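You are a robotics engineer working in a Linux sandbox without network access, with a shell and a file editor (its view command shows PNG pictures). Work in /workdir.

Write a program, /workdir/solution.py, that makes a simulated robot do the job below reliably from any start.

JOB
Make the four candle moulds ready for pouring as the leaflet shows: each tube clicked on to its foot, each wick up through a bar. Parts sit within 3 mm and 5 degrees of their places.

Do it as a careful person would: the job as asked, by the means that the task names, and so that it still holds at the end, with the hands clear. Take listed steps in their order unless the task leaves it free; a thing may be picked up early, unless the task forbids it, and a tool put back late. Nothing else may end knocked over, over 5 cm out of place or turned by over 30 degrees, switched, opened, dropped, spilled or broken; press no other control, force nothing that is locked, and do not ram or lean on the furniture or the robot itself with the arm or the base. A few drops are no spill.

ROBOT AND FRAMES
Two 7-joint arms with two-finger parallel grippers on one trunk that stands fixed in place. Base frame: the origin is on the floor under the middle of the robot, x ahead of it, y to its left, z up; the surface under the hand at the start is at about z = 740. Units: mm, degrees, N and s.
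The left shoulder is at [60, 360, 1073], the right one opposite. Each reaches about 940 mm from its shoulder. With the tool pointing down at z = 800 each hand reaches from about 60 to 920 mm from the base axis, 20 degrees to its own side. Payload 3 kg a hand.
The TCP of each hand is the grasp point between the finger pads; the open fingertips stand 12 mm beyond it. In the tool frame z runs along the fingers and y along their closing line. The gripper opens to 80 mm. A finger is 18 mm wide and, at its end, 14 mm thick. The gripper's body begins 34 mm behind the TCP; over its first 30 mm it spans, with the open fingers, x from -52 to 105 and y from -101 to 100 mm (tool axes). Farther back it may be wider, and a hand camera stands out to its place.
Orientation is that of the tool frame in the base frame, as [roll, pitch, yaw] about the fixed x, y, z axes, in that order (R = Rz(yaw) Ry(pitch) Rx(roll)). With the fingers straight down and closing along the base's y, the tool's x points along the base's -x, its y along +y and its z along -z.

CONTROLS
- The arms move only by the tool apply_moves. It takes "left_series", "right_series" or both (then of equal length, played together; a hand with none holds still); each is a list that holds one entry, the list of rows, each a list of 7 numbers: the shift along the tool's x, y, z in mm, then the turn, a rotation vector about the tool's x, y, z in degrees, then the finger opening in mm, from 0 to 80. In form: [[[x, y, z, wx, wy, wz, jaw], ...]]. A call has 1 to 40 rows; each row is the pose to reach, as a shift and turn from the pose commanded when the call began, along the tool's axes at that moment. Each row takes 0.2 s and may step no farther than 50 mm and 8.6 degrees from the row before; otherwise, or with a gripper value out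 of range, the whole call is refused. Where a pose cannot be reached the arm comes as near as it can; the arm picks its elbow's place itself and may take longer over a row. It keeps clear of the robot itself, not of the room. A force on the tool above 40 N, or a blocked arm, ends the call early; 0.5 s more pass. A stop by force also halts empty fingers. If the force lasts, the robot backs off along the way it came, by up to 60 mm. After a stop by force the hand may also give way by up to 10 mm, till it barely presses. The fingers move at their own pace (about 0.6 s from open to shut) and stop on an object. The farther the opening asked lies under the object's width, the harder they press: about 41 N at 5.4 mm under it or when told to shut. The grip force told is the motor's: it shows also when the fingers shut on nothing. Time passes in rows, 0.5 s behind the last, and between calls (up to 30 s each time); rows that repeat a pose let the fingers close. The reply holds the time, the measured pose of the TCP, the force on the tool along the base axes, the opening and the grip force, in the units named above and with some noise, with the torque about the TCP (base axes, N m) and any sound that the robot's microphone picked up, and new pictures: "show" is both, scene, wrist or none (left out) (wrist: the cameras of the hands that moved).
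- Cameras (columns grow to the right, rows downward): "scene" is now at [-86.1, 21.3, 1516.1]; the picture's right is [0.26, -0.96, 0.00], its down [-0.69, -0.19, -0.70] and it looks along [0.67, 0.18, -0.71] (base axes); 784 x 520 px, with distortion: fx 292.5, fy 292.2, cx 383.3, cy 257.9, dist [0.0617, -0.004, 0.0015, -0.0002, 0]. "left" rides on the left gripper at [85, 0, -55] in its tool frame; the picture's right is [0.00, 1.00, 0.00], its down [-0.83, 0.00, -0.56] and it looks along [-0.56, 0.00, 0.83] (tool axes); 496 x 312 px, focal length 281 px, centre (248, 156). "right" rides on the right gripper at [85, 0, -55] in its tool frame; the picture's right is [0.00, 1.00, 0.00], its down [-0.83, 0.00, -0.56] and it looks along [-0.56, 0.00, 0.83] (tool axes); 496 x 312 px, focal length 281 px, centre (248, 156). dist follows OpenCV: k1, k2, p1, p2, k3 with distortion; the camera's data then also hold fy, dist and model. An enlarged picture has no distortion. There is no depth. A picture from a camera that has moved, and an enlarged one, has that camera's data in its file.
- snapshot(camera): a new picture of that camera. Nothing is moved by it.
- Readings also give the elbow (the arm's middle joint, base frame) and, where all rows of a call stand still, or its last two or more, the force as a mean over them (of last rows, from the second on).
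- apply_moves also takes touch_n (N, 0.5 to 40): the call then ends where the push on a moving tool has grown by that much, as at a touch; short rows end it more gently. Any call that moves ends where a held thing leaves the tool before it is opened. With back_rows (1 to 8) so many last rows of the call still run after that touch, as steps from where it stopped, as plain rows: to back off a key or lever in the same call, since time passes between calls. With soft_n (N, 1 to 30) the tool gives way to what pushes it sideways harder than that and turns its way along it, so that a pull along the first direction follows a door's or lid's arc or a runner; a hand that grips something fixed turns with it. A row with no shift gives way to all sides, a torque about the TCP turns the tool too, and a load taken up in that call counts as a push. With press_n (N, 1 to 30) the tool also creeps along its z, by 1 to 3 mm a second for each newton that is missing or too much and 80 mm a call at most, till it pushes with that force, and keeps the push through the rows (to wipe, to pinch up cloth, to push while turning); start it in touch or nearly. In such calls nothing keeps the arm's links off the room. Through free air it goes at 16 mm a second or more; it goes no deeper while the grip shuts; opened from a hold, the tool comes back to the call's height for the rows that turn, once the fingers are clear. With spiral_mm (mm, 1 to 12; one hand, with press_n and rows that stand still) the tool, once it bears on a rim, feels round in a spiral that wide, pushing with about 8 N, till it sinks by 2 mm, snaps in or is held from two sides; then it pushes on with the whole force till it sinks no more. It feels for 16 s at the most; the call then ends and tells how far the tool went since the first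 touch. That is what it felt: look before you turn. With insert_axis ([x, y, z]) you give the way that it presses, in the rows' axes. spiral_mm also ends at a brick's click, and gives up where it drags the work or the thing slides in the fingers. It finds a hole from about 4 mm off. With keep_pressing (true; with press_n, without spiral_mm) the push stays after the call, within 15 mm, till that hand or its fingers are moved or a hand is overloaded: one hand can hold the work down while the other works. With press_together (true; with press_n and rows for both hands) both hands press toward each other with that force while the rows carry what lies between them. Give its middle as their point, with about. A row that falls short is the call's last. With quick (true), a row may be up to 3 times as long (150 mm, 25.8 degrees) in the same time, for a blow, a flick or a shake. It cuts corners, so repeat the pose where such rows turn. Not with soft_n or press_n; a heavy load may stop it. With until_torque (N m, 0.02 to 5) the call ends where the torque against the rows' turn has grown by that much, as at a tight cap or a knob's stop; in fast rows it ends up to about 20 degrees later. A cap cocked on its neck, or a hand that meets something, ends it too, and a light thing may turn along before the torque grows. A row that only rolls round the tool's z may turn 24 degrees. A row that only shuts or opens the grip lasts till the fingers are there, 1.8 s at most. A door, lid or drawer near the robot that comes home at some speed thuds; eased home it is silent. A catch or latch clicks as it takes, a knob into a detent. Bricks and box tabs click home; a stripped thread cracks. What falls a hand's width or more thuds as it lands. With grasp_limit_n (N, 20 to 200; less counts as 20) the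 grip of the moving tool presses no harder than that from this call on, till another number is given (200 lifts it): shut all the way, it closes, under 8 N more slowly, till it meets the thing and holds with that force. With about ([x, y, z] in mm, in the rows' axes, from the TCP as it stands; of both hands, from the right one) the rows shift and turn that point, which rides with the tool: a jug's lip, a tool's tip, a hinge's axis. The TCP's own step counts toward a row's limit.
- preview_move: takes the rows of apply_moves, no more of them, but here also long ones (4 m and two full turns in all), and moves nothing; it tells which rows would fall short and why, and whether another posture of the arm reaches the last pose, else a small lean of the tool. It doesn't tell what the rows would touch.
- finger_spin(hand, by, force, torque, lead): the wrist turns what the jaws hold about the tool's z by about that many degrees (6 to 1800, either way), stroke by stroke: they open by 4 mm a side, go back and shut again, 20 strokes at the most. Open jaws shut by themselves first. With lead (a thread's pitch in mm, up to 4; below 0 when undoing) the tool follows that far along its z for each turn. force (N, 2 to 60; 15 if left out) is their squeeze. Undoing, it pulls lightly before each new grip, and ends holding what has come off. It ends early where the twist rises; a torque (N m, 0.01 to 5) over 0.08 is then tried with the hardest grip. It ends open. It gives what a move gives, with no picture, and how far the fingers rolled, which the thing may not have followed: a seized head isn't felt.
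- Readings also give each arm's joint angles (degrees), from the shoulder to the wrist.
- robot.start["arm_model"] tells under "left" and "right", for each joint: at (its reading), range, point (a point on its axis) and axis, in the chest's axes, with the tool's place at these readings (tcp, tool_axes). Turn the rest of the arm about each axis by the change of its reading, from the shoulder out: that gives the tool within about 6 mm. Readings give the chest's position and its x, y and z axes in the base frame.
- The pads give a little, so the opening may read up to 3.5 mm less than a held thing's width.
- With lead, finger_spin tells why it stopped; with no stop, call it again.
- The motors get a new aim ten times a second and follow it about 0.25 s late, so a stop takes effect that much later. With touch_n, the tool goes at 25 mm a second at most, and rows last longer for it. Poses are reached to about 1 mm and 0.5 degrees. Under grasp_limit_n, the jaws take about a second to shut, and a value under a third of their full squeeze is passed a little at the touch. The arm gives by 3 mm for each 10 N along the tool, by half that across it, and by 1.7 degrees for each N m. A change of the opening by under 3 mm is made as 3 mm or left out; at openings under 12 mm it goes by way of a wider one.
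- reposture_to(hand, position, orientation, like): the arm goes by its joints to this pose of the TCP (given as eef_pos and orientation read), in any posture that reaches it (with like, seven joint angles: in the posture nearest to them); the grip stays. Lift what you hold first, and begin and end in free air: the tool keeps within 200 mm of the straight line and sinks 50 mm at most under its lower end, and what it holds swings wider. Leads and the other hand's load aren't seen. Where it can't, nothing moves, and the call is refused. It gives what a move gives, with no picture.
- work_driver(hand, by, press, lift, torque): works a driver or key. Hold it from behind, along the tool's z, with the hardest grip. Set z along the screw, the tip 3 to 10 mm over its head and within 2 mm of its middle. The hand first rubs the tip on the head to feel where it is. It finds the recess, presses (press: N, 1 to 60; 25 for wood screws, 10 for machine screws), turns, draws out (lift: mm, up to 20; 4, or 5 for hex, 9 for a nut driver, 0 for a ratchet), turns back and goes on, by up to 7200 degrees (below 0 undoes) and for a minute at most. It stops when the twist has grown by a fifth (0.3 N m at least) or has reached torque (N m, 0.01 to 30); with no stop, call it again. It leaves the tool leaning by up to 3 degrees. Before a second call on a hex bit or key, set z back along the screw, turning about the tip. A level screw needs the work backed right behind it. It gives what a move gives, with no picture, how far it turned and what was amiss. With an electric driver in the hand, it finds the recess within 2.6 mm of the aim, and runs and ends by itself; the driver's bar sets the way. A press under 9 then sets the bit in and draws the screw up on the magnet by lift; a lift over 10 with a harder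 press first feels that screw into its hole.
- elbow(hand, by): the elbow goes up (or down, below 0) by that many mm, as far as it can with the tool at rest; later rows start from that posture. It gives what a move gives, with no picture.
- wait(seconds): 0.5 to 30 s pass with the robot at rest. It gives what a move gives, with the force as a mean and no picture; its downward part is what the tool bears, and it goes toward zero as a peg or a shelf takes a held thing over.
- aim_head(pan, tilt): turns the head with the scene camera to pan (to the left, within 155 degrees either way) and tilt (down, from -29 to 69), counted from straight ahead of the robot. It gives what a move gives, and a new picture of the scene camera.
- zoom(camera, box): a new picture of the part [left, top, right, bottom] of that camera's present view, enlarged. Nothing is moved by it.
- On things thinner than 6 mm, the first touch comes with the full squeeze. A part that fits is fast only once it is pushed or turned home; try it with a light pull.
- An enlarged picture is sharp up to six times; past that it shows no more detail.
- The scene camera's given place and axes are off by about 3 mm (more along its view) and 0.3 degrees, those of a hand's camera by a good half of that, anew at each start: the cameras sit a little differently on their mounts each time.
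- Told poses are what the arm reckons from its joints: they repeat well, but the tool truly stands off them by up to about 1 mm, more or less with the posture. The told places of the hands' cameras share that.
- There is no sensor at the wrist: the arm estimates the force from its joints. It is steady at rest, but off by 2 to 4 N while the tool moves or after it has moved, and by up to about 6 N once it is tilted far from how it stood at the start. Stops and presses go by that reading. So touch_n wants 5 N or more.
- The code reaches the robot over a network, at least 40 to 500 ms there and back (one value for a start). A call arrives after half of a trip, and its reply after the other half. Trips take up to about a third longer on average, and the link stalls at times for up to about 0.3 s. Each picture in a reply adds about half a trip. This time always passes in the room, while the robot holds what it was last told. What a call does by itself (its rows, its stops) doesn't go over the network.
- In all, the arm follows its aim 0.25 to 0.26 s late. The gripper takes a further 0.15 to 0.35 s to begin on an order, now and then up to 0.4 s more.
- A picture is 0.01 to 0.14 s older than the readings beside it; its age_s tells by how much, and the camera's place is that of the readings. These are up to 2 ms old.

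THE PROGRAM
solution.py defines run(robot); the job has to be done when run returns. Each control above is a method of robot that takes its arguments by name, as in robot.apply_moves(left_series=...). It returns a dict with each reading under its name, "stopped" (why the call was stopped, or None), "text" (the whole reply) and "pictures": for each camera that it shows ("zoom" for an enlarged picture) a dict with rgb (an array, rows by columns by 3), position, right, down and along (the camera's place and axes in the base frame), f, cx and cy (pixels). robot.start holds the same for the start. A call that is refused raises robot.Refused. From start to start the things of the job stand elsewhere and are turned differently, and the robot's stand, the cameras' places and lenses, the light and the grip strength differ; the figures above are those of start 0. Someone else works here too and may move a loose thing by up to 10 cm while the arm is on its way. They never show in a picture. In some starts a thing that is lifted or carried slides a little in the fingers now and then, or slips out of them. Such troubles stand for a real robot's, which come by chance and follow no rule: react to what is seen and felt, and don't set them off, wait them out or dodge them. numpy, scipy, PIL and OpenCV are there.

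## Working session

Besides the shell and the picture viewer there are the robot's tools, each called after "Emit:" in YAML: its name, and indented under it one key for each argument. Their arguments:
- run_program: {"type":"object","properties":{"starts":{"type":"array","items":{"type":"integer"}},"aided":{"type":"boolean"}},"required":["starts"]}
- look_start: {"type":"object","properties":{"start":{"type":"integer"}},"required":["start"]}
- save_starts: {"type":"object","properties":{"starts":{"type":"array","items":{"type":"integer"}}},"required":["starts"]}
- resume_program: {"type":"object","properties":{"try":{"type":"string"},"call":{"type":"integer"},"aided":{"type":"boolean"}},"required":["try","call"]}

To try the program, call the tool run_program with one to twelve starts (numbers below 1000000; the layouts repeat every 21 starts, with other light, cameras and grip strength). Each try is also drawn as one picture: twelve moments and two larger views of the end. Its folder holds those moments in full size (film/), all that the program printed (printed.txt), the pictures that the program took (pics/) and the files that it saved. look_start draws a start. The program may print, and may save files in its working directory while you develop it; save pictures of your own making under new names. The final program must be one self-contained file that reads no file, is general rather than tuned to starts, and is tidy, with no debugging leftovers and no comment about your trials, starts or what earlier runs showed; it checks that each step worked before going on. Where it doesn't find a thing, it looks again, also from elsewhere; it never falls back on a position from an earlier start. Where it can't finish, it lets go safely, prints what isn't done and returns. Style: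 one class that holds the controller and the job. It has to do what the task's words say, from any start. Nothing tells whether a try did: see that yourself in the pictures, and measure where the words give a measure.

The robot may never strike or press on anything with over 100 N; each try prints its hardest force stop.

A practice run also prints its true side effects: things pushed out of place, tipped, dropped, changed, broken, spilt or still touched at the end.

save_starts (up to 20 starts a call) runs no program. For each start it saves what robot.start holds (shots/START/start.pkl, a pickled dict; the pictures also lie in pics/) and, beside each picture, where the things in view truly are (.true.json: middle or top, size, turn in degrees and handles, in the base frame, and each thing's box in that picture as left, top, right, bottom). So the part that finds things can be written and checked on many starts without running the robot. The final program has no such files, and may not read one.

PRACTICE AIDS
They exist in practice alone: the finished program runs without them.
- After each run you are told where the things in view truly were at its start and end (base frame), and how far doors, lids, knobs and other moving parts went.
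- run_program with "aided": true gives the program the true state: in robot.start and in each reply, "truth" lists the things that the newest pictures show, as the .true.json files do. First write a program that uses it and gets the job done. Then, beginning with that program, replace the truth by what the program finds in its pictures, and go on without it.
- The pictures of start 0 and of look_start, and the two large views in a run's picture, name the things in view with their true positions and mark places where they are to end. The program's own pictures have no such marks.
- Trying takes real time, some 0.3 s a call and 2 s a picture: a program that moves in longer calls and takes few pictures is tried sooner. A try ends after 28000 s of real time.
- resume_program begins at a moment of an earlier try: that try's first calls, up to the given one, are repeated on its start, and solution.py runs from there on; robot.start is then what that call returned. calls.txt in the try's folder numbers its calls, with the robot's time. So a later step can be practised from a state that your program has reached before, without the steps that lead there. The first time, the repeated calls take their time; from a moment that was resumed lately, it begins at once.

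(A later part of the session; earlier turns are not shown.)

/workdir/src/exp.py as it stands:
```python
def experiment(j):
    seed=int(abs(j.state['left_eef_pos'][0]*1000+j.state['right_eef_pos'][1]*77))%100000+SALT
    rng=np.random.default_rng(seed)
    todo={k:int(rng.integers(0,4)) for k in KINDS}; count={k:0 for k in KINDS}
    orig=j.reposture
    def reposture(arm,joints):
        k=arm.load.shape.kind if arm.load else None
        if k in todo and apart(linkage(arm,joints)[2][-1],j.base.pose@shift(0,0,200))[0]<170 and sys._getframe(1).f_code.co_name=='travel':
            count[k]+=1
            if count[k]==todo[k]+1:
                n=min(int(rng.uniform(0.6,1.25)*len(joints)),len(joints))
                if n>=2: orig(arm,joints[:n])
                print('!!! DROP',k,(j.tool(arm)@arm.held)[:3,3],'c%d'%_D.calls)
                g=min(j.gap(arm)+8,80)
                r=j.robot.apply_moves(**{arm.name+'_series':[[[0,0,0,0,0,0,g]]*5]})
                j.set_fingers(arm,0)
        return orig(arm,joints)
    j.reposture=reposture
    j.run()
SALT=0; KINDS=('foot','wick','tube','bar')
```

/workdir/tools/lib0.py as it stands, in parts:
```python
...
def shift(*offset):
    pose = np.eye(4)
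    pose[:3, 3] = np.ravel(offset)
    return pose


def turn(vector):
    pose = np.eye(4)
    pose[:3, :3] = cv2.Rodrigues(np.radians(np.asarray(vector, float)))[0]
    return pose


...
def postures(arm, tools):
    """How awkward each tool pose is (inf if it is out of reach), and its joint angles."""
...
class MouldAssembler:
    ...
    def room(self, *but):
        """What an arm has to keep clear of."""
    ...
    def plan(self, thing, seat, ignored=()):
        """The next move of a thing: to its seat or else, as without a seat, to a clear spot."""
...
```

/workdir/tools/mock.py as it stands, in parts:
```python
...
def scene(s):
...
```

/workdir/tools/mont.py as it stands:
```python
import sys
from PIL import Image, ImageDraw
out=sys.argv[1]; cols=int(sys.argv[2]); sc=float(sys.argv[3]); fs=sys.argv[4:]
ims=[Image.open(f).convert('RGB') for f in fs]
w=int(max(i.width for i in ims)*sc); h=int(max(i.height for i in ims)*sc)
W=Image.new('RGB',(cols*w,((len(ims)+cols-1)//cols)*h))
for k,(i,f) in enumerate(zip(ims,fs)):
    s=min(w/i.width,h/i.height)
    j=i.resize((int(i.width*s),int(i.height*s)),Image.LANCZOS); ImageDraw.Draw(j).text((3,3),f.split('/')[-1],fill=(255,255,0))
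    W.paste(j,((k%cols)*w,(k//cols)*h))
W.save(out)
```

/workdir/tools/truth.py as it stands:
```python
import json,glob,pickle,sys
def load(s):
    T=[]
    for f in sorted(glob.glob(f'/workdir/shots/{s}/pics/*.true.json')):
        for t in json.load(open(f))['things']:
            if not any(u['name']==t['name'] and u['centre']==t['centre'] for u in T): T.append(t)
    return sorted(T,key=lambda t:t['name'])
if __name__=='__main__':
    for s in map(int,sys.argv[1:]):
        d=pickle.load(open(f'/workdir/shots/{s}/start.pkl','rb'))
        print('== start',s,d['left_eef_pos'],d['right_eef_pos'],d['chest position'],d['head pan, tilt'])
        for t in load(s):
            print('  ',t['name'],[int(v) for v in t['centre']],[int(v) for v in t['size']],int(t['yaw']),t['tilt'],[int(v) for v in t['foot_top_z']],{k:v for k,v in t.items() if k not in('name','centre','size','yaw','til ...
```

```bash
cd /workdir && cat src/d_plan.py
```

```text
# ---------------------------------------------------------------------------- planning

DOWN = turn(Y * 180)
FINGER_BOXES = 3  # the first rows of hand_boxes
BALL = 60         # radius of the balls round the forearm


def make_arm(start, name):
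    """An arm's joints in the base frame, and what the program keeps track of for it."""
    model = {key: np.array(value, float) for key, value in start["arm_model"][name].items()}
    chest, tool = shift(start["chest position"]), shift(model["tcp"])
    chest[:3, :3], tool[:3, :3] = np.transpose(start["chest axes"]), model["tool_axes"].T
    return Record(name=name, side=1 if name == "left" else -1, at=model["at"],
                  limits=model["range"].T, points=carry(chest, model["point"]),
                  axes=model["axis"] @ chest[:3, :3].T, home=chest @ tool,
                  opening=80.0, load=None, lens=np.eye(4))


def poses_along(stations, step):
    """Poses on straight lines through the stations, in steps that the arm accepts."""
    poses = []
    for a, b in zip(stations, stations[1:]):
        count = int(np.ceil(np.max(np.divide(apart(a, b), (step, 6)))))
        way, twist = (b - a)[:3, 3], rotation_vector(b @ inv(a))
        poses += [shift(k * way) @ turned(a, k * twist) for k in np.linspace(0, 1, count + 1)[1:]]
    return poses


def linkage(arm, joints):
    """Points on the joints' axes, those axes and the tool's pose, for rows of joint angles."""
    frame, step = np.eye(4), np.tile(np.eye(4), (len(joints), 1, 1))
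    points, axes = [], []
    for change, point, axis in zip((joints - arm.at).T, arm.points, arm.axes):
        step[:, :3, :3] = Rotation.from_rotvec(np.outer(change, axis), degrees=True).as_matrix()
        step[:, :3, 3] = point - step[:, :3, :3] @ point
        frame = frame @ step
        points.append(frame[:, :3, :3] @ point + frame[:, :3, 3])
        axes.append(frame[:, :3, :3] @ axis)
    return np.stack(points, 1), np.stack(axes, 1), frame @ arm.home


def postures(arm, tools):
    """How awkward each tool pose is (inf if it is out of reach), and its joint angles."""
    strain, angles = np.full(len(tools), np.inf), np.zeros((len(tools), 7))
    lean = swing(-Z, tools[:, :3, 2])
    across = Rotation.from_rotvec(-lean, degrees=True).apply(tools[:, :3, 1])
    wrist = tools[:, :3, 3] - 207 * tools[:, :3, 2] - arm.points[0]
    bearing = np.degrees(np.arctan2(wrist[:, 1], wrist[:, 0]))
    roll = arm.side * (np.degrees(np.arctan2(-across[:, 0], across[:, 1])) - bearing)
    near = (length(lean) < 85) & (length(wrist) < 808)
    if not near.any():
        return strain, angles
    goals, joints = tools[near], np.tile([0.0, 30, 0, 95, 0, 55, 0], (near.sum(), 1))
    joints[:, 0], joints[:, 6] = -arm.side * bearing[near], (roll[near] + 225) % 360 - 225
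    easy = arm.limits + [[25], [-25]]
    easy[:, 2] = 0  # the elbow stays up unless another joint nears its end
    for damping in np.geomspace(0.02, 1e-5, 16):
        points, axes, tool = linkage(arm, joints)
        error = np.hstack([np.degrees(goals[:, :3, 3] - tool[:, :3, 3]) / 300,
                           rotation_vector(goals @ inv(tool))])
        rates = np.dstack([np.cross(axes, tool[:, None, :3, 3] - points) / 300, axes])
        relief = (np.clip(joints, *easy) - joints) * (1, 1, 0.1, 1, 1, 1, 1.5)
        step = np.linalg.solve(rates @ rates.transpose(0, 2, 1) + damping * np.eye(7),
                               rates @ error[..., None] + damping * relief[..., None])[..., 0]
        joints += step / np.maximum(1, length(step) / 30)[:, None]
    slack = np.minimum(joints - arm.limits[0], arm.limits[1] - joints).min(1)
    spare = 719 - length(points[:, 4] - arm.points[0])
    cost = ((length(lean[near]) / 45) ** 2 + (joints[:, 6] / 250) ** 2 + (joints[:, 2] / 40) ** 2
            + 3 * np.maximum(1 - slack / 30, 0) + 3 * np.maximum(1 - spare / 40, 0) ** 2
            + np.maximum(1 - joints[:, 5] / 15, 0))
    strain[near] = np.where((length(error) < 0.2) & (slack > 8) & (spare > 3), cost, np.inf)
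    angles[near] = joints
    return strain, angles


def wrist_balls(arm, joints):
    """Middles of balls that enclose the wrist and the forearm, for rows of joint angles."""
    points, axes, _ = linkage(arm, joints)
    places = [(0, 0), (60, 0), (130, 0), (200, 0), (260, 0), (0, -70), (60, -65), (130, -55)]
    return points[:, 4:5] + arm.side * np.array(places) @ axes[:, 4:6]


def hand_boxes(opening):
    """Lowest and highest corners of boxes round one half of the hand, in the tool's axes."""
    y = opening / 2
    return np.array([[(-9, y, 3), (9, y + 15, 12)], [(-10, y, -9), (10, y + 20, 3)],
                     [(-11, y, -34), (11, y + 27, -9)], [(-21, 0, -58), (21, 103, -34)],
                     [(-32, 0, -105), (32, 103, -58)], [(-53, 0, -85), (-20, 18, -44)],
                     [(73, 0, -84), (100, 15, -47)], [(100, 0, -84), (110, 15, -55)],
                     [(20, 0, -115), (100, 12, -75)], [(-50, 0, -290), (50, 50, -105)],
                     [(-25, 0, -150), (25, 95, -105)]])


def lowest_point(tool, opening, load):
    """The height down to which the hand and its load (points in the tool's axes) reach."""
    return min(box_floors(tool, hand_boxes(opening), Z).min(), carry(tool, load)[:, 2].min())


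def box_floors(tool, boxes, up):
    """How far each of the hand's boxes, or its mirror image, reaches against a direction."""
    x, y, z = up @ tool[:3, :3]
    return (boxes * (x, -abs(y), z)).min(1).sum(1) + up @ tool[:3, 3]


def clearance(tool, opening, balls, room):
    """The gap between the arm and the room; the fingertips alone may come close from above."""
    boxes = hand_boxes(opening)
    floors = box_floors(tool, boxes, Z)
    tips = floors[:FINGER_BOXES].min() - 0.5
    if tips < room.table:
        return 0.0
    points = room.points[room.points[:, 2] > min(tips, floors[FINGER_BOXES:].min() - 25)]
    local = (points - tool[:3, 3]) @ tool[:3, :3]
    local[:, 1] = np.abs(local[:, 1])
    near = np.all((local > (-78, -1, -300)) & (local < (135, 128, 37)), 1)
    outside = np.maximum(boxes[:, 0] - local[near, None], local[near, None] - boxes[:, 1])
    gaps = length(np.maximum(outside, 0))
    gaps[points[near, 2] < tips, :FINGER_BOXES] = np.inf
    high = points[points[:, 2] > balls[:, 2].min() - BALL - 25]
    return min(gaps.min(initial=25), floors[FINGER_BOXES:].min() - room.table,
               box_floors(tool, boxes, room.wall[:3]).min() - room.wall[3],
               length(high[:, None] - balls).min(initial=np.inf) - BALL,
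               balls[:, 2].min() - BALL - room.table)


def ways_out(tool, picking):
    """Shifts of the tool that have to be clear: up and, for picking, back along the fingers."""
    return [*np.outer((0, 25, 55, 110), Z), *np.outer((-25, -55, -95) * picking, tool[:3, 2])]


def best_holds(arm, shape, grips, pose, room, picking=True):
    """For each grip of a shape at this pose: the lowest cost, and the tool pose that has it."""
    tools = pose @ np.array(shape.twins) @ np.array([g.tool for g in grips])[:, None]
    strain, joints = postures(arm, tools.reshape(-1, 4, 4))
    strain = strain.reshape(tools.shape[:2])
    usable = np.isfinite(strain)
    if usable.any():
        outside = tools[usable] @ shift(0, 0, -95) if picking else shift(110 * Z) @ tools[usable]
        strain[usable] = np.maximum(strain[usable], postures(arm, outside)[0])
    balls = wrist_balls(arm, joints).reshape(*strain.shape, -1, 3)
    costs, chosen = np.full(len(tools), np.inf), tools[:, 0].copy()
    for i, hold in enumerate(grips):
        if hold.skew and abs(pose[2, 2]) > 0.5:
            continue
        opening = hold.wide if picking else hold.ajar
        for k in np.argsort(strain[i]):
            tool, gap, cost = tools[i, k], np.inf, strain[i, k]
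            for way in ways_out(tool, picking) if cost < costs[i] else ():
                gap = min(gap, clearance(shift(way) @ tool, opening, balls[i, k] + way, room))
                cost = strain[i, k] + max(14 / gap - 1, 0) if gap > 2 else np.inf
                if cost >= costs[i]:
                    break
            if cost < costs[i]:
                costs[i], chosen[i] = cost, tool
    return costs, chosen


def cheapest(arms, grips, first, second):
    """The best move between two places, given each arm's best holds at both."""
    costs = np.array([a[0] + b[0] + [g.cost for g in grips] for a, b in zip(first, second)])
    side, index = np.unravel_index(costs.argmin(), costs.shape)
    return Record(cost=costs.min(), arm=arms[side], grip=grips[index], seat=None, drag=False,
                  pick=first[side][1][index], place=second[side][1][index])


def gaps_along(arm, tools, room, joints=None):
    """The clearance at each tool pose; -inf where it is out of reach."""
    strain, joints = postures(arm, np.array(tools)) if joints is None else (0, joints)
    gaps = [clearance(tool, arm.grip.ajar if arm.load else arm.opening, balls, room)
            for tool, balls in zip(tools, wrist_balls(arm, joints))]
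    return np.where(np.isfinite(strain), gaps, -np.inf)


def routes(arm, start, goal, load, room):
    """Yields clear ways over everything loose: stations up, joint angles, stations down."""
    for extra, pull in product((0, 15, 35, 70, 130), (0, 80, 180)):
        legs = []
        for end in (start, goal):
            rise = room.top + 22 + extra - lowest_point(end, arm.opening, load)
            top = shift(Z * max(rise, 0)) @ end
            inward = np.r_[arm.points[0, :2] - end[:2, 3], 0]
            legs.append([end, top, shift(unit(inward) * pull * (length(inward) > 600)) @ top])
        strain, (first, last) = postures(arm, np.array([leg[2] for leg in legs]))
        joints = np.linspace(first, last, 4 + int(abs(last - first).max() / 5))
        swept = linkage(arm, joints)[2]
        if (np.isfinite(strain).all() and gaps_along(arm, swept, room, joints).min() > 14
                and min(lowest_point(tool, arm.opening, load) for tool in swept) > room.top + 14):
            up, down = (gaps_along(arm, leg[:1] + poses_along(leg, 30), room) for leg in legs)
            if up.min() >= min(up[0], 0) and down.min() > 0.5:
                yield legs[0], joints, legs[1][::-1]
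```

```bash
cd /workdir && L=runs/021_start40/log.txt; awk '/c375 l 13/{f=1} f{print; n++} n>28{exit}' $L | cut -c1-210; grep -h "slipped" -B3 runs/01[0-9]*/log.txt | grep -v REFUSED | grep -c slipped; grep -h -A1 "slipped" runs/01[0-9]*/log.txt | cut -c1-150
```

```text
    c375 l 13 {'touch_n': 12} at [577.2 610.4 764.7] d[-0.5  0.  -0.1] r[-0.   0.2  0. ] F [3.6, -0.1, 1.2] gap 55.2   
    c376 l 2  at [577.4 610.3 764.9] d[ 0.2 -0.1  0.2] r[ 0.  -0.4 -0. ] F [2.9, 0.2, 1.6] gap 43.6   
    in_hand foot 0.92 [399.7 121.4 785.6] tilt90.4 yaw-89.9 d[-0.3 -0.2 -0.2] r[ 0.   0.2 -0.1]  TRUE err[-1.3  0.4 -0.4] yaw-90 tilt90 #095
    c383 l 13 {'touch_n': 7} at [407.8 119.8 764.1] d[ 1.1 -0.   8.8] r[-0.1 -0.   0.1] F [2.7, 2.4, 0.7] gap 43.6 part z761.9 stopped in row 9 (left hand): the force on the tool changed by as much as was asked
    height 0.9
    c384 l 2  at [406.5 119.5 764. ] d[-1.3 -0.3 -0.1] r[ 0. -0.  0.] F [2.7, 2.2, 0.5] gap 49.5   
  plan left cost11.8 direct w44 pick [391 120 764  50 -27   2] place [717 222 778 -40 -20  23] 1.1s
!!! c327 foot of the square mould: the left arm has no clear way
    at c385 None []
  stock c392 #096 
    track group 0.76 [714.2 179.7 751. ] tilt0.0 yaw-90.1 d[ 0.3  0.2 -0. ] r[ 0. -0. -0.]  TRUE err[-0.8 -0.3 -1. ] yaw-90 tilt0 #097
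  stock c398 #098 
== foot of the square mould t662 call 398 cpu108
  plan left cost11.9 direct w44 pick [390 119 763  50 -27   3] place [717 223 778 -40 -20  23] 1.1s
!!! c398 foot of the square mould: the left arm has no clear way
    at c398 None []
    track group 0.75 [714.2 180.  750.8] tilt0.0 yaw-90.1 d[-0.   0.4 -0.2] r[ 0. -0.  0.]  TRUE err[-0.8  0.  -1.2] yaw-90 tilt0 #099
  stock c403 #100 
    track group 0.76 [714.  179.7 751. ] tilt0.0 yaw-90.0 d[-0.2 -0.3  0. ] r[ 0. -0.  0.]  TRUE err[-1.  -0.3 -1. ] yaw-90 tilt0 #101
  stock c408 #102 
== foot of the square mould t671 call 408 cpu110
  plan left cost11.9 direct w44 pick [390 119 763  50 -27   3] place [717 223 778 -40 -20  23] 1.1s
!!! c408 foot of the square mould: the left arm has no clear way
    at c408 None []
    track group 0.75 [714.5 179.9 750.7] tilt0.0 yaw-90.1 d[ 0.5  0.1 -0.3] r[ 0.  -0.  -0.1]  TRUE err[-0.5 -0.1 -1.3] yaw-90 tilt0 #103
  stock c413 #104 
    track group 0.74 [714.1 180.  751. ] tilt0.0 yaw-90.1 d[-0.4  0.1  0. ] r[ 0. -0.  0.]  TRUE err[-0.9 -0.  -1. ] yaw-90 tilt0 #105
  stock c418 #106 
== foot of the square mould t681 call 418 cpu113
19
!!! c367 recovering: it slipped out of the fingers
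    at c370 stopped in row 5 (right hand): the held thing left the tool; the commanded pose is now the measured one ['heard: thud']
--
!!! c292 recovering: it slipped out of the fingers
    at c293 None []
--
!!! c483 bar of the square mould: it slipped out of the fingers
    at c497 stopped (right hand): the held thing left the tool; the commanded pose is now the measured one ['heard: thud']
--
!!! c21 foot of the wide mould: it slipped out of the fingers
    at c41 stopped in row 5 (left hand): the held thing left the tool; the commanded pose is now the measured one []
--
!!! c395 tube of the slim mould: it slipped out of the fingers
    at c429 stopped in row 4 (left hand): the held thing left the tool; the commanded pose is now the measured one []
--
!!! c443 tube of the slim mould: it slipped out of the fingers
    at c455 stopped in row 4 (left hand): the held thing left the tool; the commanded pose is now the measured one []
--
!!! c306 tube of the square mould: it slipped out of the fingers
    at c319 stopped in row 6 (right hand): the held thing left the tool; the commanded pose is now the measured one ['heard: thud']
--
!!! c333 tube of the square mould: it slipped out of the fingers
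    at c362 stopped in row 5 (left hand): the held thing left the tool; the commanded pose is now the measured one []
--
!!! c405 tube of the slim mould: it slipped out of the fingers
    at c419 stopped (right hand): the held thing left the tool; the commanded pose is now the measured one ['heard: thud']
--
!!! c433 tube of the slim mould: it slipped out of the fingers
    at c443 stopped in row 5 (left hand): the held thing left the tool; the commanded pose is now the measured one []
--
!!! c63 foot of the hexagon mould: it slipped out of the fingers
    at c74 stopped in row 4 (left hand): the held thing left the tool; the commanded pose is now the measured one []
--
!!! c240 tube of the wide mould: it slipped out of the fingers
    at c272 stopped in row 4 (left hand): the held thing left the tool; the commanded pose is now the measured one []
--
!!! c528 bar of the hexagon mould: it slipped out of the fingers
    at c542 stopped (left hand): the held thing left the tool; the commanded pose is now the measured one ['heard: thud']
--
!!! c120 foot of the square mould: it slipped out of the fingers
    at c133 stopped in row 4 (left hand): the held thing left the tool; the commanded pose is now the measured one ['heard: thud']
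--
!!! c449 tube of the slim mould: it slipped out of the fingers
    at c481 stopped in row 5 (left hand): the held thing left the tool; the commanded pose is now the measured one []
--
!!! c37 foot of the wide mould: it slipped out of the fingers
    at c47 stopped in row 5 (left hand): the held thing left the tool; the commanded pose is now the measured one []
--
!!! c63 foot of the hexagon mould: it slipped out of the fingers
    at c74 stopped in row 4 (left hand): the held thing left the tool; the commanded pose is now the measured one []
--
!!! c87 foot of the hexagon mould: it slipped out of the fingers
    at c97 stopped in row 4 (left hand): the held thing left the tool; the commanded pose is now the measured one []
--
!!! c110 foot of the hexagon mould: it slipped out of the fingers
    at c134 stopped in row 5 (left hand): the held thing left the tool; the commanded pose is now the measured one []
```

```bash
cd /workdir && cat tools/why.py; cat tools/mk; sed -n 1,200p tools/mock.py; ls runs/021_start40/ | head -20
```

```text
import sys; sys.path.insert(0,'/workdir/tools')
from mock import *
np.set_printoptions(precision=1,suppress=True,linewidth=250)
def nearest(j,seat): return min(j.loose(seat.shape),key=lambda t:length((t.pose-j.base.pose@seat.pose)[:3,3]))
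def upto(s,n):
    j=scene(s)
    for seat in j.seats[:n]:
        t=nearest(j,seat); t.seat=seat; j.note(t,j.base.pose@seat.pose)
    return j
if __name__=='__main__':
  for a in sys.argv[1:]:
    s,n=map(int,a.split(':')); j=upto(s,n); seat=j.seats[n]; sh=seat.shape; t=nearest(j,seat); room=j.room(t)
    arm=min(j.arms,key=lambda a:length(t.pose[:2,3]-a.points[0,:2])); d=t.pose[:2,3]-arm.points[0,:2]
    tools=t.pose@np.array(sh.twins)@np.array([g.tool for g in sh.grips])[:,None]
    st=postures(arm,tools.reshape(-1,4,4))[0]
    print(s,seat.name,t.pose[:3,3],'d%.0f bearing%.0f'%(length(d),np.degrees(np.arctan2(d[1],d[0]))),'x',t.pose[:3,0],'z',t.pose[:3,2],'reach',np.isfinite(st).sum(),'clear',np.isfinite(best_holds(arm,sh,sh.grips,t.pose,room,True)[0]).sum(),
      'near',[(o.shape.kind,int(length(carry(o.pose,o.shape.cloud)[:,None]-carry(t.pose,sh.cloud[::5])).min())) for o in j.known(t) if o.shape is not BOARD and length(carry(o.pose,o.shape.cloud)-t.pose[:3,3]).min()<90])
#!/bin/bash
echo $@ | tr ' ' '\n' | xargs -P2 -n1 python /workdir/tools/mock.py 2>&1 | sort -n
import os; os.environ['OMP_NUM_THREADS']='1'
import sys; sys.path.insert(0,'/workdir/tools')
import pickle,time
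import lib0 as M
from lib0 import *
from truth import load
for n in ('identify','settle','in_hand','track','fit'): setattr(M,n,lambda s,p,*a,**k:(.9,p))
M.support=lambda *a,**k:.9
class Rob:
    Refused=KeyError
    def reposture_to(s,hand,position,orientation,like): return {hand+'_eef_pos':position,hand+'_orientation':orientation,hand+'_joint angles':like,'stopped':None,'text':''}
class Mock(MouldAssembler):
    def play(s,arm,poses,**o):
        st,q=postures(arm,np.array(poses)); p=poses[-1]
        if not np.isfinite(st).all(): s.out.append('!reach(%s)'%sys._getframe(3).f_code.co_name)
        s.state.update(s.robot.reposture_to(arm.name,p[:3,3],Rotation.from_matrix(p[:3,:3]).as_euler('xyz',degrees=True),q[-1]))
        s.state[arm.name+'_finger_gap']=arm.opening or s.mv.grip.width-.6; s.state['text']='heard: snap'
    def lower(s,arm,goal,force): s.clicked=True; s.play(arm,[goal@inv(arm.held)]); return 0
    def drag(s,t,m): t.pose=m.goal; s.play(m.arm,[shift(40*Z)@m.place]); s.out.append('DRAG%s'%(m.place-m.pick)[:2,3].round())
    def close_up(s,*a): return Record(fingers=[])
    def approach(s,t,seat):
        s.mv=m=super().approach(t,seat); s.out.append((t.shape.kind[0]+'>')*(t.shape is not s.cur.shape)+'%s%.0f/%.0f'%(m.arm.name[0] if m.seat else m.arm.name[0].upper(),angle(m.pick[:3,2],-Z),angle(m.place[:3,2],-Z))+('(%.0f)'%m.cost if m.cost>3 else '')+('w%.0f'%m.grip.width if abs(m.grip.width-t.shape.grips[0].width)>1 else '')); return m
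def scene(s):
    r=Rob(); r.start=pickle.load(open(f'/workdir/shots/{s}/start.pkl','rb')); j=Mock(r); j.out=[]
    for a in j.arms: a.eye=make_view(r.start['pictures'][a.name]); a.eye.camera=inv(j.tool(a))@a.eye.camera
    def put(name,pose):
        n=name.split(); k=n[-1]
        sh=BASE if k=='base' else LEAFLET if k=='leaf' else BOARD if k=='board' else [x.shape for x in j.seats if x.shape.kind==k and (k in('wick','bar') or 'the '+n[0][:2] in x.name)][0]
        c=[t for t in j.things if t.shape is sh and t.pose is None]
        if c: c[0].pose=pose
    f=f'/workdir/shots/fit{s}.pkl'; F=pickle.load(open(f,'rb')) if os.path.exists(f) else []
    for t in load(s):
        P=shift(t['centre'])@turn(Z*t['yaw'])@turn(X*90*(t['tilt']>80))
        if 3<t['tilt']<80:
            P=P@turn(X*t['tilt']) if 'bar' in t['name'] and t['tilt']>13 else P@turn(Y*t['tilt']) if 'bar' in t['name'] else turned(P,np.cross(Z,unit(P[:3,3]-(730,470,P[2,3])))*t['tilt'])
        put(t['name'],P)
    for n,p in F:
        if n=='leaf': put(n,p)
        if n=='wiT': put('wide tube',shift(*p[:2,3],779))
    b=j.base.pose; put('leaf',shift(max(715,b[0,3])+130+90,b[1,3]-20,740)@turn(Z*3)@LEAFLET.rests[0][0])
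    put('wide tube',shift(*j.parts[1].pose[:2,3]+(25,-85),779))
    for t in j.known(): t.pose=shift(Z*max(0,740-bottom(t.shape,t.pose)))@t.pose
    for t in j.things:
        if t.pose is None: t.pose=shift(500,-900,740)@t.shape.rests[0][0]
    return j
if __name__=='__main__':
  for s in map(int,sys.argv[1:]):
    t0=time.time(); j=scene(s); o=[]
    for seat in j.seats:
        j.out=[]; j.cur=seat
        try: j.fill(seat)
        except RuntimeError as e:
            j.out.append('FAIL:'+str(e)); t=[a.load for a in j.arms if a.load] or [min(j.loose(seat.shape),key=lambda t:length((t.pose-j.base.pose@seat.pose)[:3,3]))]; t=t[0]; t.seat=seat; j.note(t,j.base.pose@seat.pose)
            for a in j.arms: a.load=None; a.opening=80; j.play(a,[PARKED[a.name]])
        x=','.join(j.out)
        if len(x)>6: o.append(seat.name[0].upper()+seat.name.split()[3][:2]+':'+x)
    print(s,' '.join(o),'%.0fs'%(time.time()-t0),flush=True)
calls.txt
film
film.png
log.txt
none327.pkl
none330.pkl
none347.pkl
none350.pkl
o
pics
printed.txt
solution.py
things.pkl
```

```bash
cd /workdir && mv src/exp.py src/exp_late.txt && cat > /tmp/t40.py <<'E'
import sys; sys.path.insert(0,'/workdir/tools')
from mock import *
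np.set_printoptions(precision=1,suppress=True,linewidth=250)
j=scene(19)
P,S=pickle.load(open('/workdir/runs/021_start40/none350.pkl','rb'))
for t,p,s in zip(j.things,P,S):
    t.pose=p; t.seat=s and [x for x in j.seats if x.name==s][0]
seat=j.seats[2]; t=[t for t in j.parts if t.shape is seat.shape][0]
t.pose=shift(401,120,762)@turn(Z*-90)@turn(X*90)
print(t.pose)
for sg in (1,-1):
  t.pose=shift(401,120,762)@turn(Z*-90)@turn(X*90*sg)
  m=j.plan(t,seat); print(m.cost,m.pick)
  arm=m.arm; goal=m.pick@shift(0,0,-95); room=j.room(); print(room.top)
  for h in range(0,260,30):
    g=shift(Z*h)@goal
    print(h,g[:3,3],*postures(arm,g[None]), postures(arm,(shift(80*X)@g)[None])[0])
E
python /tmp/t40.py
```

```text
[[  0.   0.  -1. 401.]
 [ -1.   0.  -0. 120.]
 [  0.   1.   0. 762.]
 [  0.   0.   0.   1.]]
11.90020966953922 [[  0.6  -0.    0.8 391. ]
 [ -0.   -1.   -0.  120. ]
 [  0.8   0.   -0.6 763.9]
 [  0.    0.    0.    1. ]]
862.0
0 [318.3 120.  825. ] [3.3] [[  70.6    4.7  -15.6  163.4 -115.4   42.8  -13.6]] [2.6]
30 [318.3 120.  855. ] [3.5] [[  65.5   -3.2  -11.8  165.9 -111.4   42.1  -21.4]] [2.7]
60 [318.3 120.  885. ] [inf] [[  61.3  -10.9   -8.5  168.  -106.4   40.9  -29.6]] [2.8]
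90 [318.3 120.  915. ] [inf] [[  58.5  -18.4   -6.4  169.8 -100.3   39.8  -38.4]] [2.9]
120 [318.3 120.  945. ] [inf] [[ 57.6 -25.7  -5.8 171.2 -93.4  39.4 -47.7]] [3.]
150 [318.3 120.  975. ] [inf] [[ 58.5 -32.7  -6.4 172.1 -86.4  40.6 -56.9]] [3.1]
180 [ 318.3  120.  1005. ] [inf] [[ 60.7 -39.   -7.7 172.2 -79.9  43.4 -65.3]] [3.1]
210 [ 318.3  120.  1035. ] [inf] [[ 63.2 -44.3  -8.8 171.5 -74.4  47.2 -72.5]] [3.2]
240 [ 318.3  120.  1065. ] [inf] [[ 65.3 -48.6  -9.1 170.  -69.8  51.  -78.4]] [3.2]
9.821884330130594 [[ -0.6   0.   -0.8 411. ]
 [  0.    1.   -0.  120. ]
 [  0.8  -0.   -0.6 763.9]
 [  0.    0.    0.    1. ]]
862.0
0 [483.7 120.  825. ] [1.2] [[ 19.9  39.    3.  101.6  15.6  87.   15.3]] [1.2]
30 [483.7 120.  855. ] [1.2] [[ 19.9  35.7   2.9 102.1  15.7  89.7  15.9]] [1.2]
60 [483.7 120.  885. ] [1.2] [[ 19.9  32.6   2.8 102.2  15.8  92.6  16.6]] [1.2]
90 [483.7 120.  915. ] [1.2] [[ 19.9  29.8   2.6 102.   16.   95.6  17.3]] [1.2]
120 [483.7 120.  945. ] [1.2] [[ 19.9  27.2   2.5 101.3  16.2  98.8  18. ]] [1.2]
150 [483.7 120.  975. ] [1.2] [[ 19.8  24.9   2.4 100.2  16.4 102.1  18.9]] [1.2]
180 [ 483.7  120.  1005. ] [1.2] [[ 19.8  22.9   2.3  98.6  16.6 105.5  19.7]] [1.2]
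210 [ 483.7  120.  1035. ] [1.2] [[ 19.7  21.2   2.2  96.7  16.9 109.1  20.7]] [1.2]
240 [ 483.7  120.  1065. ] [1.2] [[ 19.7  19.8   2.1  94.3  17.3 112.7  21.7]] [1.2]
```

```bash
cd /workdir && L=runs/021_start24/log.txt; awk '/DROP tube/{f=1} f{print; n++} n>42{exit}' $L | grep -v "track group" | cut -c1-190; echo; awk '/DROP bar/{f=1} f{print; n++} n>42{exit}' $L | grep -v "track group"| cut -c1-190
```

```text
!!! DROP tube [753.6 -87.9 940.5] c380
!!! c367 tube of the wide mould: it slipped out of the fingers
    at c382 None []
    identify tube 0.20 [726.6 -15.7 805.1] tilt0.0 yaw-72.0 d[  8.  -22.5  -0. ] r[-0.  0. 18.]  TRUE err[-87.4  -9.7  17.1] yaw-92 tilt0 #109
    identify tube 0.20 [726.6 -15.7 805.1] tilt0.0 yaw-72.0 d[  8.  -22.5  -0. ] r[-0.  0. 18.]  TRUE err[-87.4  -9.7  17.1] yaw-92 tilt0 #110
  stock c387 #111 tube[813  -7 788]t0; bar[ 557 -102  745]t0(E9)
    identify tube 0.20 [721.4  33.1 805.1] tilt0.0 yaw-90.0 d[ 2.7 26.3 -0. ] r[ 0. -0.  0.]  TRUE err[-92.6  39.1  17.1] yaw-92 tilt0 #112
    identify tube 0.20 [721.4  33.1 805.1] tilt0.0 yaw-90.0 d[ 2.7 26.3 -0. ] r[ 0. -0.  0.]  TRUE err[-92.6  39.1  17.1] yaw-92 tilt0 #113
  stock c395 #114 
  stock c404 #115 
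  stock c410 #116 
  stock c418 #117 
  stock c424 #118 
  stock c432 #119 bar[ 560 -102  753]t0
  stock c440 #120 bar[ 561 -105  748]t6(E6)
  stock c446 #121 
== tube of the wide mould t652 call 446 cpu83
  stock c455 #122 
  stock c461 #123 
  stock c469 #124 
  stock c475 #125 
  stock c483 #126 
  stock c491 #127 bar[ 560 -105  748]t6(E6)
  stock c497 #128 
!!! c446 tube of the wide mould: it or the base is nowhere to be seen
    at c497 None []
  stock c502 #129 tube[611 438 768]t92s50
  stock c508 #130 
== tube of the wide mould t721 call 508 cpu91
  plan left cost3.9 direct w54 pick [ 634  442  772  -28    0 -180] place [717   5 829  60 -17 -56] 1.6s
    identify tube 0.12 [637.9 444.9 779.9] tilt81.5 yaw-80.5 d[26.8  6.7 11.5] r[ 6.4 11.2  1.4]  TRUE err[-176.1  450.9   -8.1] yaw-92 tilt0 #131
  stock c518 #132 
!!! c508 tube of the wide mould: it is not where it was seen
    at c518 None []
  stock c523 #133 
    identify tube 0.19 [711.   41.6 811.7] tilt17.1 yaw-91.4 d[-7.7 34.8  6.6] r[ 9.5 14.2 -0.2]  TRUE err[-103.    47.6   23.7] yaw-92 tilt0 #134
    identify tube 0.19 [711.   41.6 811.7] tilt17.1 yaw-91.4 d[-7.7 34.8  6.6] r[ 9.5 14.2 -0.2]  TRUE err[-103.    47.6   23.7] yaw-92 tilt0 #135
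  stock c529 #136 
  stock c538 #137 
  stock c544 #138 
  stock c552 #139 
  stock c558 #140 tube[907 407 776]t97s72
== tube of the wide mould t784 call 558 cpu101

!!! DROP bar [719.1 252.2 915.5] c1063
!!! c1052 bar of the slim mould: it slipped out of the fingers
    at c1065 None []
    identify bar 0.45 [719.6 253.5 875. ] tilt0.0 yaw-89.6 d[0.3 0.3 0. ] r[-0.  -0.   0.4]  TRUE err[-0.4  0.5 -0. ] yaw-89 tilt0 #254
    identify bar 0.45 [719.6 253.5 875. ] tilt0.0 yaw-89.6 d[0.3 0.3 0. ] r[-0.  -0.   0.4]  TRUE err[-0.4  0.5 -0. ] yaw-89 tilt0 #255
  stock c1071 #256 
  stock c1077 #257 
  stock c1086 #258 tube LOST
  stock c1092 #259 
  stock c1100 #260 
  stock c1106 #261 
  stock c1114 #262 
  stock c1122 #263 
  stock c1128 #264 
== bar of the slim mould t1525 call 1128 cpu194
  plan right cost6.2 RELAY w18 pick [ 833 -280  763   10  -31  103] place [548  40 755  10   2  33] 2.6s
    identify bar 0.90 [ 846.4 -256.   753.4] tilt0.0 yaw60.5 d[ 0.1 -0.3 -0. ] r[ 0.  0. -0.]  TRUE err[-0.6 -0.   0.4] yaw-119 tilt0 #265
  plan right cost6.2 RELAY w18 pick [ 833 -280  763   10  -31  103] place [548  40 755  10   2  33] 2.5s
    settle bar 0.89 [ 846.4 -256.   753.4] tilt0.0 yaw60.5 d[ 0.  0. -0.] r[ 0. -0. -0.]  TRUE err[-0.6  0.   0.4] yaw-119 tilt0 #266
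    fit bar 0.89 [ 846.5 -255.9  753.4] tilt0.0 yaw60.5 d[ 0.  0. -0.] r[ 0. -0. -0.]  TRUE err[-0.5  0.1  0.4] yaw-119 tilt0 #267
    c1137 r 12 {'touch_n': 12} at [ 832.1 -279.7  763.4] d[-0.8  0.2  0.3] r[-0.1  0.2  0. ] F [-2.5, -0.2, 1.4] gap 30.0   
    c1138 r 2  at [ 832.  -279.8  763.4] d[-0.1 -0.1  0. ] r[ 0. -0. -0.] F [-2.5, -0.2, 1.4] gap 17.2   
    in_hand bar 0.82 [519.6  40.8 770.2] tilt0.2 yaw-179.8 d[0.1 0.  0. ] r[-0.   0.2  0. ]  TRUE err[-0.4 -0.2  0.2] yaw0 tilt0 #268
    c1145 r 13 {'touch_n': 7} at [548.4  40.1 755.1] d[0.5 0.1 7.5] r[-0.2  0.2 -0.2] F [-0.5, -1.0, 1.6] gap 17.2 part z745.1 stopped in row 10 (right hand): the force on the tool changed b
    height -0.3
    c1146 r 2  at [548.2  40.1 755.1] d[-0.2  0.   0. ] r[-0.  -0.5 -0. ] F [-0.4, -0.6, 1.7] gap 24.2   
  plan left cost0.7 direct w18 pick [521  40 756  20   3  23] place [719 252 885  20  -5 -64] 0.7s
    identify bar 0.86 [519.6  40.2 745.4] tilt0.0 yaw179.6 d[-0.9  0.1 -0.2] r[ 0.2 -0.2 -0.2]  TRUE err[-0.4  0.2  0.4] yaw0 tilt0 #269
  plan left cost0.7 direct w18 pick [521  40 756  20   3  23] place [719 252 885  20  -5 -64] 0.7s
    settle bar 0.86 [519.7  40.2 745.4] tilt0.0 yaw179.6 d[0.1 0.  0. ] r[-0.  0.  0.]  TRUE err[-0.3  0.2  0.4] yaw0 tilt0 #270
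    fit bar 0.90 [519.8  40.2 745.4] tilt0.0 yaw179.6 d[0.1 0.  0. ] r[-0.  0.  0.]  TRUE err[-0.2  0.2  0.4] yaw0 tilt0 #271
    c1157 l 13 {'touch_n': 12} at [521.   40.  755.4] d[ 0.2 -0.2 -0.3] r[-0.2  0.2  0.2] F [-2.9, 0.8, 2.1] gap 30.0   
    c1158 l 2  at [520.9  40.  755.4] d[-0.1  0.   0. ] r[ 0.1 -0.5 -0. ] F [-2.6, 2.5, 1.9] gap 17.6   
    in_hand bar 0.82 [719.9 253.  913.8] tilt0.1 yaw89.9 d[ 0.  -0.2 -0. ] r[ 0.  -0.2 -0.1]  TRUE err[-0.1 -0.   0.8] yaw-90 tilt0 #272
    in_hand bar 0.84 [720.1 253.8 899.9] tilt0.4 yaw89.9 d[0.1 0.1 0. ] r[-0.  -0.1  0.1]  TRUE err[ 0.1 -0.2 -0.1] yaw-90 tilt1 #274
    c1173 l 24 {'touch_n': 7} at [720.4 252.2 895.5] d[ 0.4 -0.5 18.6] r[-0.  -0.1 -0.1] F [-3.2, 0.9, 2.6] gap 17.6 part z885.5 stopped in row 14 (left hand): the force on the tool changed 
    height 10.7
    in_hand bar 0.84 [719.7 253.  913.5] tilt0.1 yaw89.9 d[-0.1 -0.1 -0. ] r[ 0.   0.  -0.1]  TRUE err[-0.3  0.   0.5] yaw-90 tilt0 #276
    in_hand bar 0.84 [719.7 253.  900.2] tilt0.4 yaw89.9 d[-0.1  0.2 -0.2] r[-0.   0.1  0.1]  TRUE err[-0.3  0.   0.2] yaw-90 tilt1 #278
```

```bash
cd /workdir && for f in $(grep -l "held thing left" runs/0[12][0-9]*/log.txt); do grep -v REFUSED $f | awk -v F=$f '/^  plan/{p=$0} /at c.*held thing left/{print F; print substr(p,1,120); print substr($0,1,50); g=1; next} g&&/stock/{print substr($0,1,130); g++; if(g>2)g=0}'; done | head -120
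```

```text
runs/014_start9/log.txt
  plan right cost3.6 direct w42 pick [ 802 -125  832  -30   -3   11] place [719 174 856 -30  -8  58] 0.5s
    at c370 stopped in row 5 (right hand): the hel
  stock c380 #088 tube[440 162 781]t1
  stock c471 #109 bar[585  72 742]t1
runs/015_start5/log.txt
  plan right cost4.4 direct w56 pick [ 752 -131  814   38   15   81] place [ 768   92  839   38  -15 -117] 0.7s
    at c292 stopped in row 5 (right hand): the hel
  stock c302 #088 tube[ 676 -154  785]t1
  stock c314 #092 tube[ 725 -177  784]t0
runs/015_start5/log.txt
  plan right cost3.7 RELAY w18 pick [ 742 -368  758   -8    2  -68] place [493   0 754   0   0  40] 3.1s
    at c497 stopped (right hand): the held thing l
  stock c503 #141 bar[ 697 -158  754]t3
  stock c508 #142 
runs/015_start7/log.txt
  plan left cost8.2 RELAY w56 pick [ 894  597  770   25    8 -186] place [520  -2 763  40  -4 -22] 1.9s
    at c41 stopped in row 5 (left hand): the held 
  stock c47 #009 foot[899 592 754]t10
  stock c314 #097 tube[ 714 -266  779]t0
runs/015_start7/log.txt
  plan left cost2.8 direct w36 pick [544 -38 760  30  -2 -13] place [ 771  256  853  -60   14 -126] 1.0s
    at c429 stopped in row 4 (left hand): the held
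  stock c438 #124 tube[469 -43 758]t91
  stock c443 #125 
runs/015_start7/log.txt
  plan left cost2.6 direct w36 pick [485 -71 761  30  -1 -13] place [ 771  256  853  -60   14 -126] 1.0s
    at c455 stopped in row 4 (left hand): the held
  stock c464 #128 tube[465 -45 758]t91
  stock c589 #171 
runs/016_start15/log.txt
  plan right cost7.9 RELAY w42 pick [852 -25 823 -30  -4  18] place [ 481   -1  816  -30    9 -131] 1.0s
    at c319 stopped in row 6 (right hand): the hel
  stock c325 #086 tube[765  -5 769]t94
  stock c333 #087 
runs/016_start15/log.txt
  plan left cost6.4 direct w42 pick [476 -18 764  50  -8 -32] place [767 274 849 -40 -13  16] 1.1s
    at c362 stopped in row 5 (left hand): the held
  stock c371 #093 tube[476 -13 761]t90
  stock c379 #094 
runs/016_start15/log.txt
  plan right cost4.2 RELAY w36 pick [ 871 -148  828  -20    0    2] place [ 480   -1  821  -20   12 -100] 1.5s
    at c419 stopped (right hand): the held thing l
  stock c425 #103 tube[811 -84 796]t0
  stock c433 #104 
runs/016_start15/log.txt
  plan left cost2.4 direct w36 pick [811 -84 837 -30   1  -6] place [769 354 864 -30  12 -93] 0.9s
    at c443 stopped in row 5 (left hand): the held
  stock c451 #107 tube[813 -77 796]t0
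  stock c459 #108 
runs/017_start13/log.txt
  plan left cost0.1 direct w50 pick [758 350 770   0   0 -53] place [720  92 778   0   0 -68] 0.6s
    at c74 stopped in row 4 (left hand): the held 
  stock c81 #019 foot[760 351 761]t0; wick[637 410 795]t0(E12); wick[649 353 795]t0(E11); wick[625 467 795]t0(E12)
  stock c87 #020 
runs/017_start20/log.txt
  plan left cost2.6 direct w54 pick [398  -1 785  50   0   3] place [767 255 819  50  11  55] 1.4s
    at c272 stopped in row 4 (left hand): the held
  stock c281 #086 tube[399  -2 769]t0
  stock c289 #087 
runs/018_start5/log.txt
  plan left cost1.1 direct w18 pick [ 421   20  755  -10    8 -112] place [771 119 861 -10   3 -79] 1.1s
    at c542 stopped (left hand): the held thing le
  stock c548 #156 bar[466 -11 745]t1
  stock c554 #157 
runs/018_start7/log.txt
  plan left cost10.9 RELAY w44 pick [ 896  423  767   25   -4 -154] place [534 -14 759  25  -1  -5] 1.1s
    at c133 stopped in row 4 (left hand): the held
  stock c142 #035 foot[531 -11 752]t1
  stock c150 #036 
runs/018_start7/log.txt
  plan left cost2.9 direct w36 pick [539 -43 760  30  -2 -15] place [ 770  257  852  -60   14 -126] 1.0s
    at c481 stopped in row 5 (left hand): the held
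  stock c490 #137 tube[550 -18 758]t90
  stock c498 #138 
runs/019_start11/log.txt
  plan left cost0.1 direct w56 pick [839 389 770 -10   0   6] place [720 -42 778 -10   1 -16] 1.6s
    at c47 stopped in row 5 (left hand): the held 
  stock c53 #011 foot[838 387 761]t0; wick[608 470 795]t0(E14); wick[621 414 795]t0(E14); wick[645 300 795]t0(E13); wick[633 357 7
  stock c59 #013 
runs/019_start8/log.txt
  plan left cost0.1 direct w50 pick [766 462 770   0   0 -42] place [720 141 778   0   0 -72] 0.6s
    at c74 stopped in row 4 (left hand): the held 
  stock c81 #020 foot[764 458 761]t0; wick[639 471 795]t0(E12); wick[648 414 795]t0(E12); wick[620 586 795]t0(E13); wick[629 528 7
  stock c87 #022 
runs/019_start8/log.txt
  plan left cost0.1 direct w50 pick [765 458 770   0   0 -45] place [720 142 778   0   0 -72] 0.5s
    at c97 stopped in row 4 (left hand): the held 
  stock c104 #026 foot[764 457 761]t0; wick[639 471 795]t0(E12); wick[648 414 795]t0(E13); wick[620 586 795]t0(E13); wick[629 529 
  stock c110 #028 
runs/019_start8/log.txt
  plan left cost0.2 direct w50 pick [814 522 771 -10   0   6] place [720 142 779 -10   1 -15] 0.6s
    at c134 stopped in row 5 (left hand): the held
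  stock c140 #037 foot[813 524 761]t0; wick[638 470 795]t0(E13); wick[648 412 795]t0(E13); wick[619 584 795]t0(E13); wick[635 527 
  stock c146 #039 
runs/020_start12/log.txt
  plan left cost0.1 direct w50 pick [743 376 770   0   0  32] place [720  91 778   0   0 -68] 0.9s
    at c97 stopped (left hand): the held thing lef
  stock c103 #027 foot[725 104 778]t1
  stock c108 #029 
runs/021_start40/log.txt
  plan left cost0.1 direct w44 pick [546 661 761   0   0  -3] place [719 222 777   0   0 -78] 0.4s
    at c315 stopped in row 4 (left hand): the held
  stock c321 #080 foot[578 612 754]t174s84(E5); wick[620 562 794]t0(E13); wick[629 511 805]t0; wick[644 448 794]t0(E15)
  stock c327 #081 
runs/021_start40/log.txt
  plan right cost3.4 RELAY w36 pick [ 659 -316  820    0    0   -3] place [400 -40 820   0   0  -2] 1.5s
    at c653 stopped in row 4 (right hand): the hel
  stock c660 #183 tube[488 -19 757]t90s82
  stock c668 #184 
```

```bash
cd /workdir && L=runs/021_start24/log.txt; awk '/stock c558/{f=1} f{print; n++} n>14{exit}' $L | grep -v "track group" | cut -c1-170; echo;  L=runs/021_start38/log.txt; awk '/DROP bar/{f=1} f{print; n++} n>36{exit}' $L | grep -v "track group"| grep -v "stock c[0-9]* #[0-9]* $" | cut -c1-170; python tools/mont.py /tmp/m.png 2 0.8 runs/021_start24/o/111.jpg runs/021_start24/o/115.jpg
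```

```text
  stock c558 #140 tube[907 407 776]t97s72
== tube of the wide mould t784 call 558 cpu101
  plan left cost7.6 direct w54 pick [881 405 780 -40  16 -11] place [713   1 830  60 -17 -56] 2.5s
    identify tube 0.09 [904.4 393.  777.7] tilt94.0 yaw-86.6 d[ -2.1 -13.6   2.1] r[-0.6  2.9 -5.5]  TRUE err[ 90.4 399.  -10.3] yaw-92 tilt0 #141
  stock c568 #142 tube[963 315 768]t79s64
  plan NONE [963.2 315.3 773.2] tilt78.5 yaw-0.0
    identify tube 0.00 [963.2 315.3 773.2] tilt78.5 yaw-0.0 d[0. 0. 0.] r[0. 0. 0.]  TRUE err[149.2 321.3 -14.8] yaw-92 tilt0 #143
  stock c575 #144 
!!! c558 tube of the wide mould: it is not where it was seen
    at c575 None []
  stock c580 #145 
    identify tube 0.21 [712.6  38.5 810.6] tilt13.5 yaw-90.7 d[-6.1 31.7  5.5] r[ 6.7 11.7  0. ]  TRUE err[-101.4   44.5   22.6] yaw-92 tilt0 #146
    identify tube 0.21 [712.6  38.5 810.6] tilt13.5 yaw-90.7 d[-6.1 31.7  5.5] r[ 6.7 11.7  0. ]  TRUE err[-101.4   44.5   22.6] yaw-92 tilt0 #147
  stock c586 #148 
  stock c595 #149 

!!! DROP bar [701.8 310.5 920.6] c1290
!!! c1278 bar of the square mould: it slipped out of the fingers
    at c1292 None []
    identify bar 0.00 [719.3 323.2 860.5] tilt0.0 yaw-90.0 d[0. 0. 0.] r[-0. -0.  0.]  TRUE err[17.3 13.2 -0.5] yaw89 tilt0 #318
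    identify bar 0.23 [683.6 350.6 881.8] tilt77.9 yaw-91.9 d[-35.7 -52.6   7.3] r[  2.1 -77.9  -4.3]  TRUE err[-18.4  40.6  20.8] yaw89 tilt0 #319
    identify bar 0.00 [719.3 323.2 860.5] tilt0.0 yaw-90.0 d[0. 0. 0.] r[-0. -0.  0.]  TRUE err[17.3 13.2 -0.5] yaw89 tilt0 #320
    identify bar 0.23 [683.6 350.6 881.8] tilt77.9 yaw-91.9 d[-35.7 -52.6   7.3] r[  2.1 -77.9  -4.3]  TRUE err[-18.4  40.6  20.8] yaw89 tilt0 #321
    identify foot 0.45 [719.4 240.8 769.5] tilt0.0 yaw-90.0 d[ 0.  -0.4 -0. ] r[ 0. -0.  0.]  TRUE err[ 0.4 -0.2  0.5] yaw-150 tilt0 #323
    identify bar 0.00 [719.3 323.2 860.5] tilt0.0 yaw-90.0 d[0. 0. 0.] r[-0. -0.  0.]  TRUE err[17.3 13.2 -0.5] yaw89 tilt0 #324
    identify foot 0.45 [719.4 240.8 769.5] tilt0.0 yaw-90.0 d[ 0.  -0.4 -0. ] r[ 0. -0.  0.]  TRUE err[ 0.4 -0.2  0.5] yaw-150 tilt0 #325
    identify bar 0.00 [719.3 323.2 860.5] tilt0.0 yaw-90.0 d[0. 0. 0.] r[-0. -0.  0.]  TRUE err[17.3 13.2 -0.5] yaw89 tilt0 #326
    identify foot 0.51 [718.7 241.1 769.5] tilt0.0 yaw-90.0 d[-0.6 -0.1  0. ] r[ 0. -0.  0.]  TRUE err[-0.3  0.1  0.5] yaw-150 tilt0 #330
    identify bar 0.64 [701.1 310.5 860.5] tilt0.0 yaw-91.0 d[-18.2 -12.6   0. ] r[ 0.  0. -1.]  TRUE err[-0.9  0.5 -0.5] yaw89 tilt0 #331
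    identify foot 0.51 [718.7 241.1 769.5] tilt0.0 yaw-90.0 d[-0.6 -0.1  0. ] r[ 0. -0.  0.]  TRUE err[-0.3  0.1  0.5] yaw-150 tilt0 #332
  stock c1326 #333 bar[701 311 860]t0
  stock c1332 #334 wick[614 670 795]t0(E14)
  stock c1354 #337 wick[626 669 795]t0(E12)
== bar of the square mould t1687 call 1354 cpu241
  plan left cost1.0 direct w18 pick [701 283 870  10  -3 -74] place [719 296 870  10  -3 -75] 0.3s
    identify bar 0.00 [701.1 310.5 860.5] tilt0.0 yaw-91.0 d[0. 0. 0.] r[-0.  0. -0.]  TRUE err[-0.9  0.5 -0.5] yaw89 tilt0 #338
    identify foot 0.41 [718.9 241.  769.5] tilt0.0 yaw-90.3 d[-0.4 -0.2 -0. ] r[ 0.   0.  -0.3]  TRUE err[-0.1  0.   0.5] yaw-150 tilt0 #339
    identify bar 0.00 [719.3 323.2 860.5] tilt0.0 yaw-90.0 d[0. 0. 0.] r[-0. -0.  0.]  TRUE err[17.3 13.2 -0.5] yaw89 tilt0 #340
    identify bar 0.14 [699.1 362.2 881.1] tilt76.7 yaw-94.0 d[-20.2 -41.    6.6] r[ -0.2 -76.7  -5.3]  TRUE err[-2.9 52.2 20.1] yaw89 tilt0 #341
    identify foot 0.41 [718.9 241.  769.5] tilt0.0 yaw-90.3 d[-0.4 -0.2 -0. ] r[ 0.   0.  -0.3]  TRUE err[-0.1  0.   0.5] yaw-150 tilt0 #342
    identify bar 0.00 [719.3 323.2 860.5] tilt0.0 yaw-90.0 d[0. 0. 0.] r[-0. -0.  0.]  TRUE err[17.3 13.2 -0.5] yaw89 tilt0 #343
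    identify bar 0.14 [699.1 362.2 881.1] tilt76.7 yaw-94.0 d[-20.2 -41.    6.6] r[ -0.2 -76.7  -5.3]  TRUE err[-2.9 52.2 20.1] yaw89 tilt0 #344
!!! c1354 bar of the square mould: it is not where it was seen
    at c1363 None []
    identify foot 0.44 [719.4 240.8 769.4] tilt0.0 yaw-89.9 d[-0.6  0.2 -0. ] r[ 0.  -0.   0.2]  TRUE err[ 0.4 -0.2  0.4] yaw-150 tilt0 #347
```

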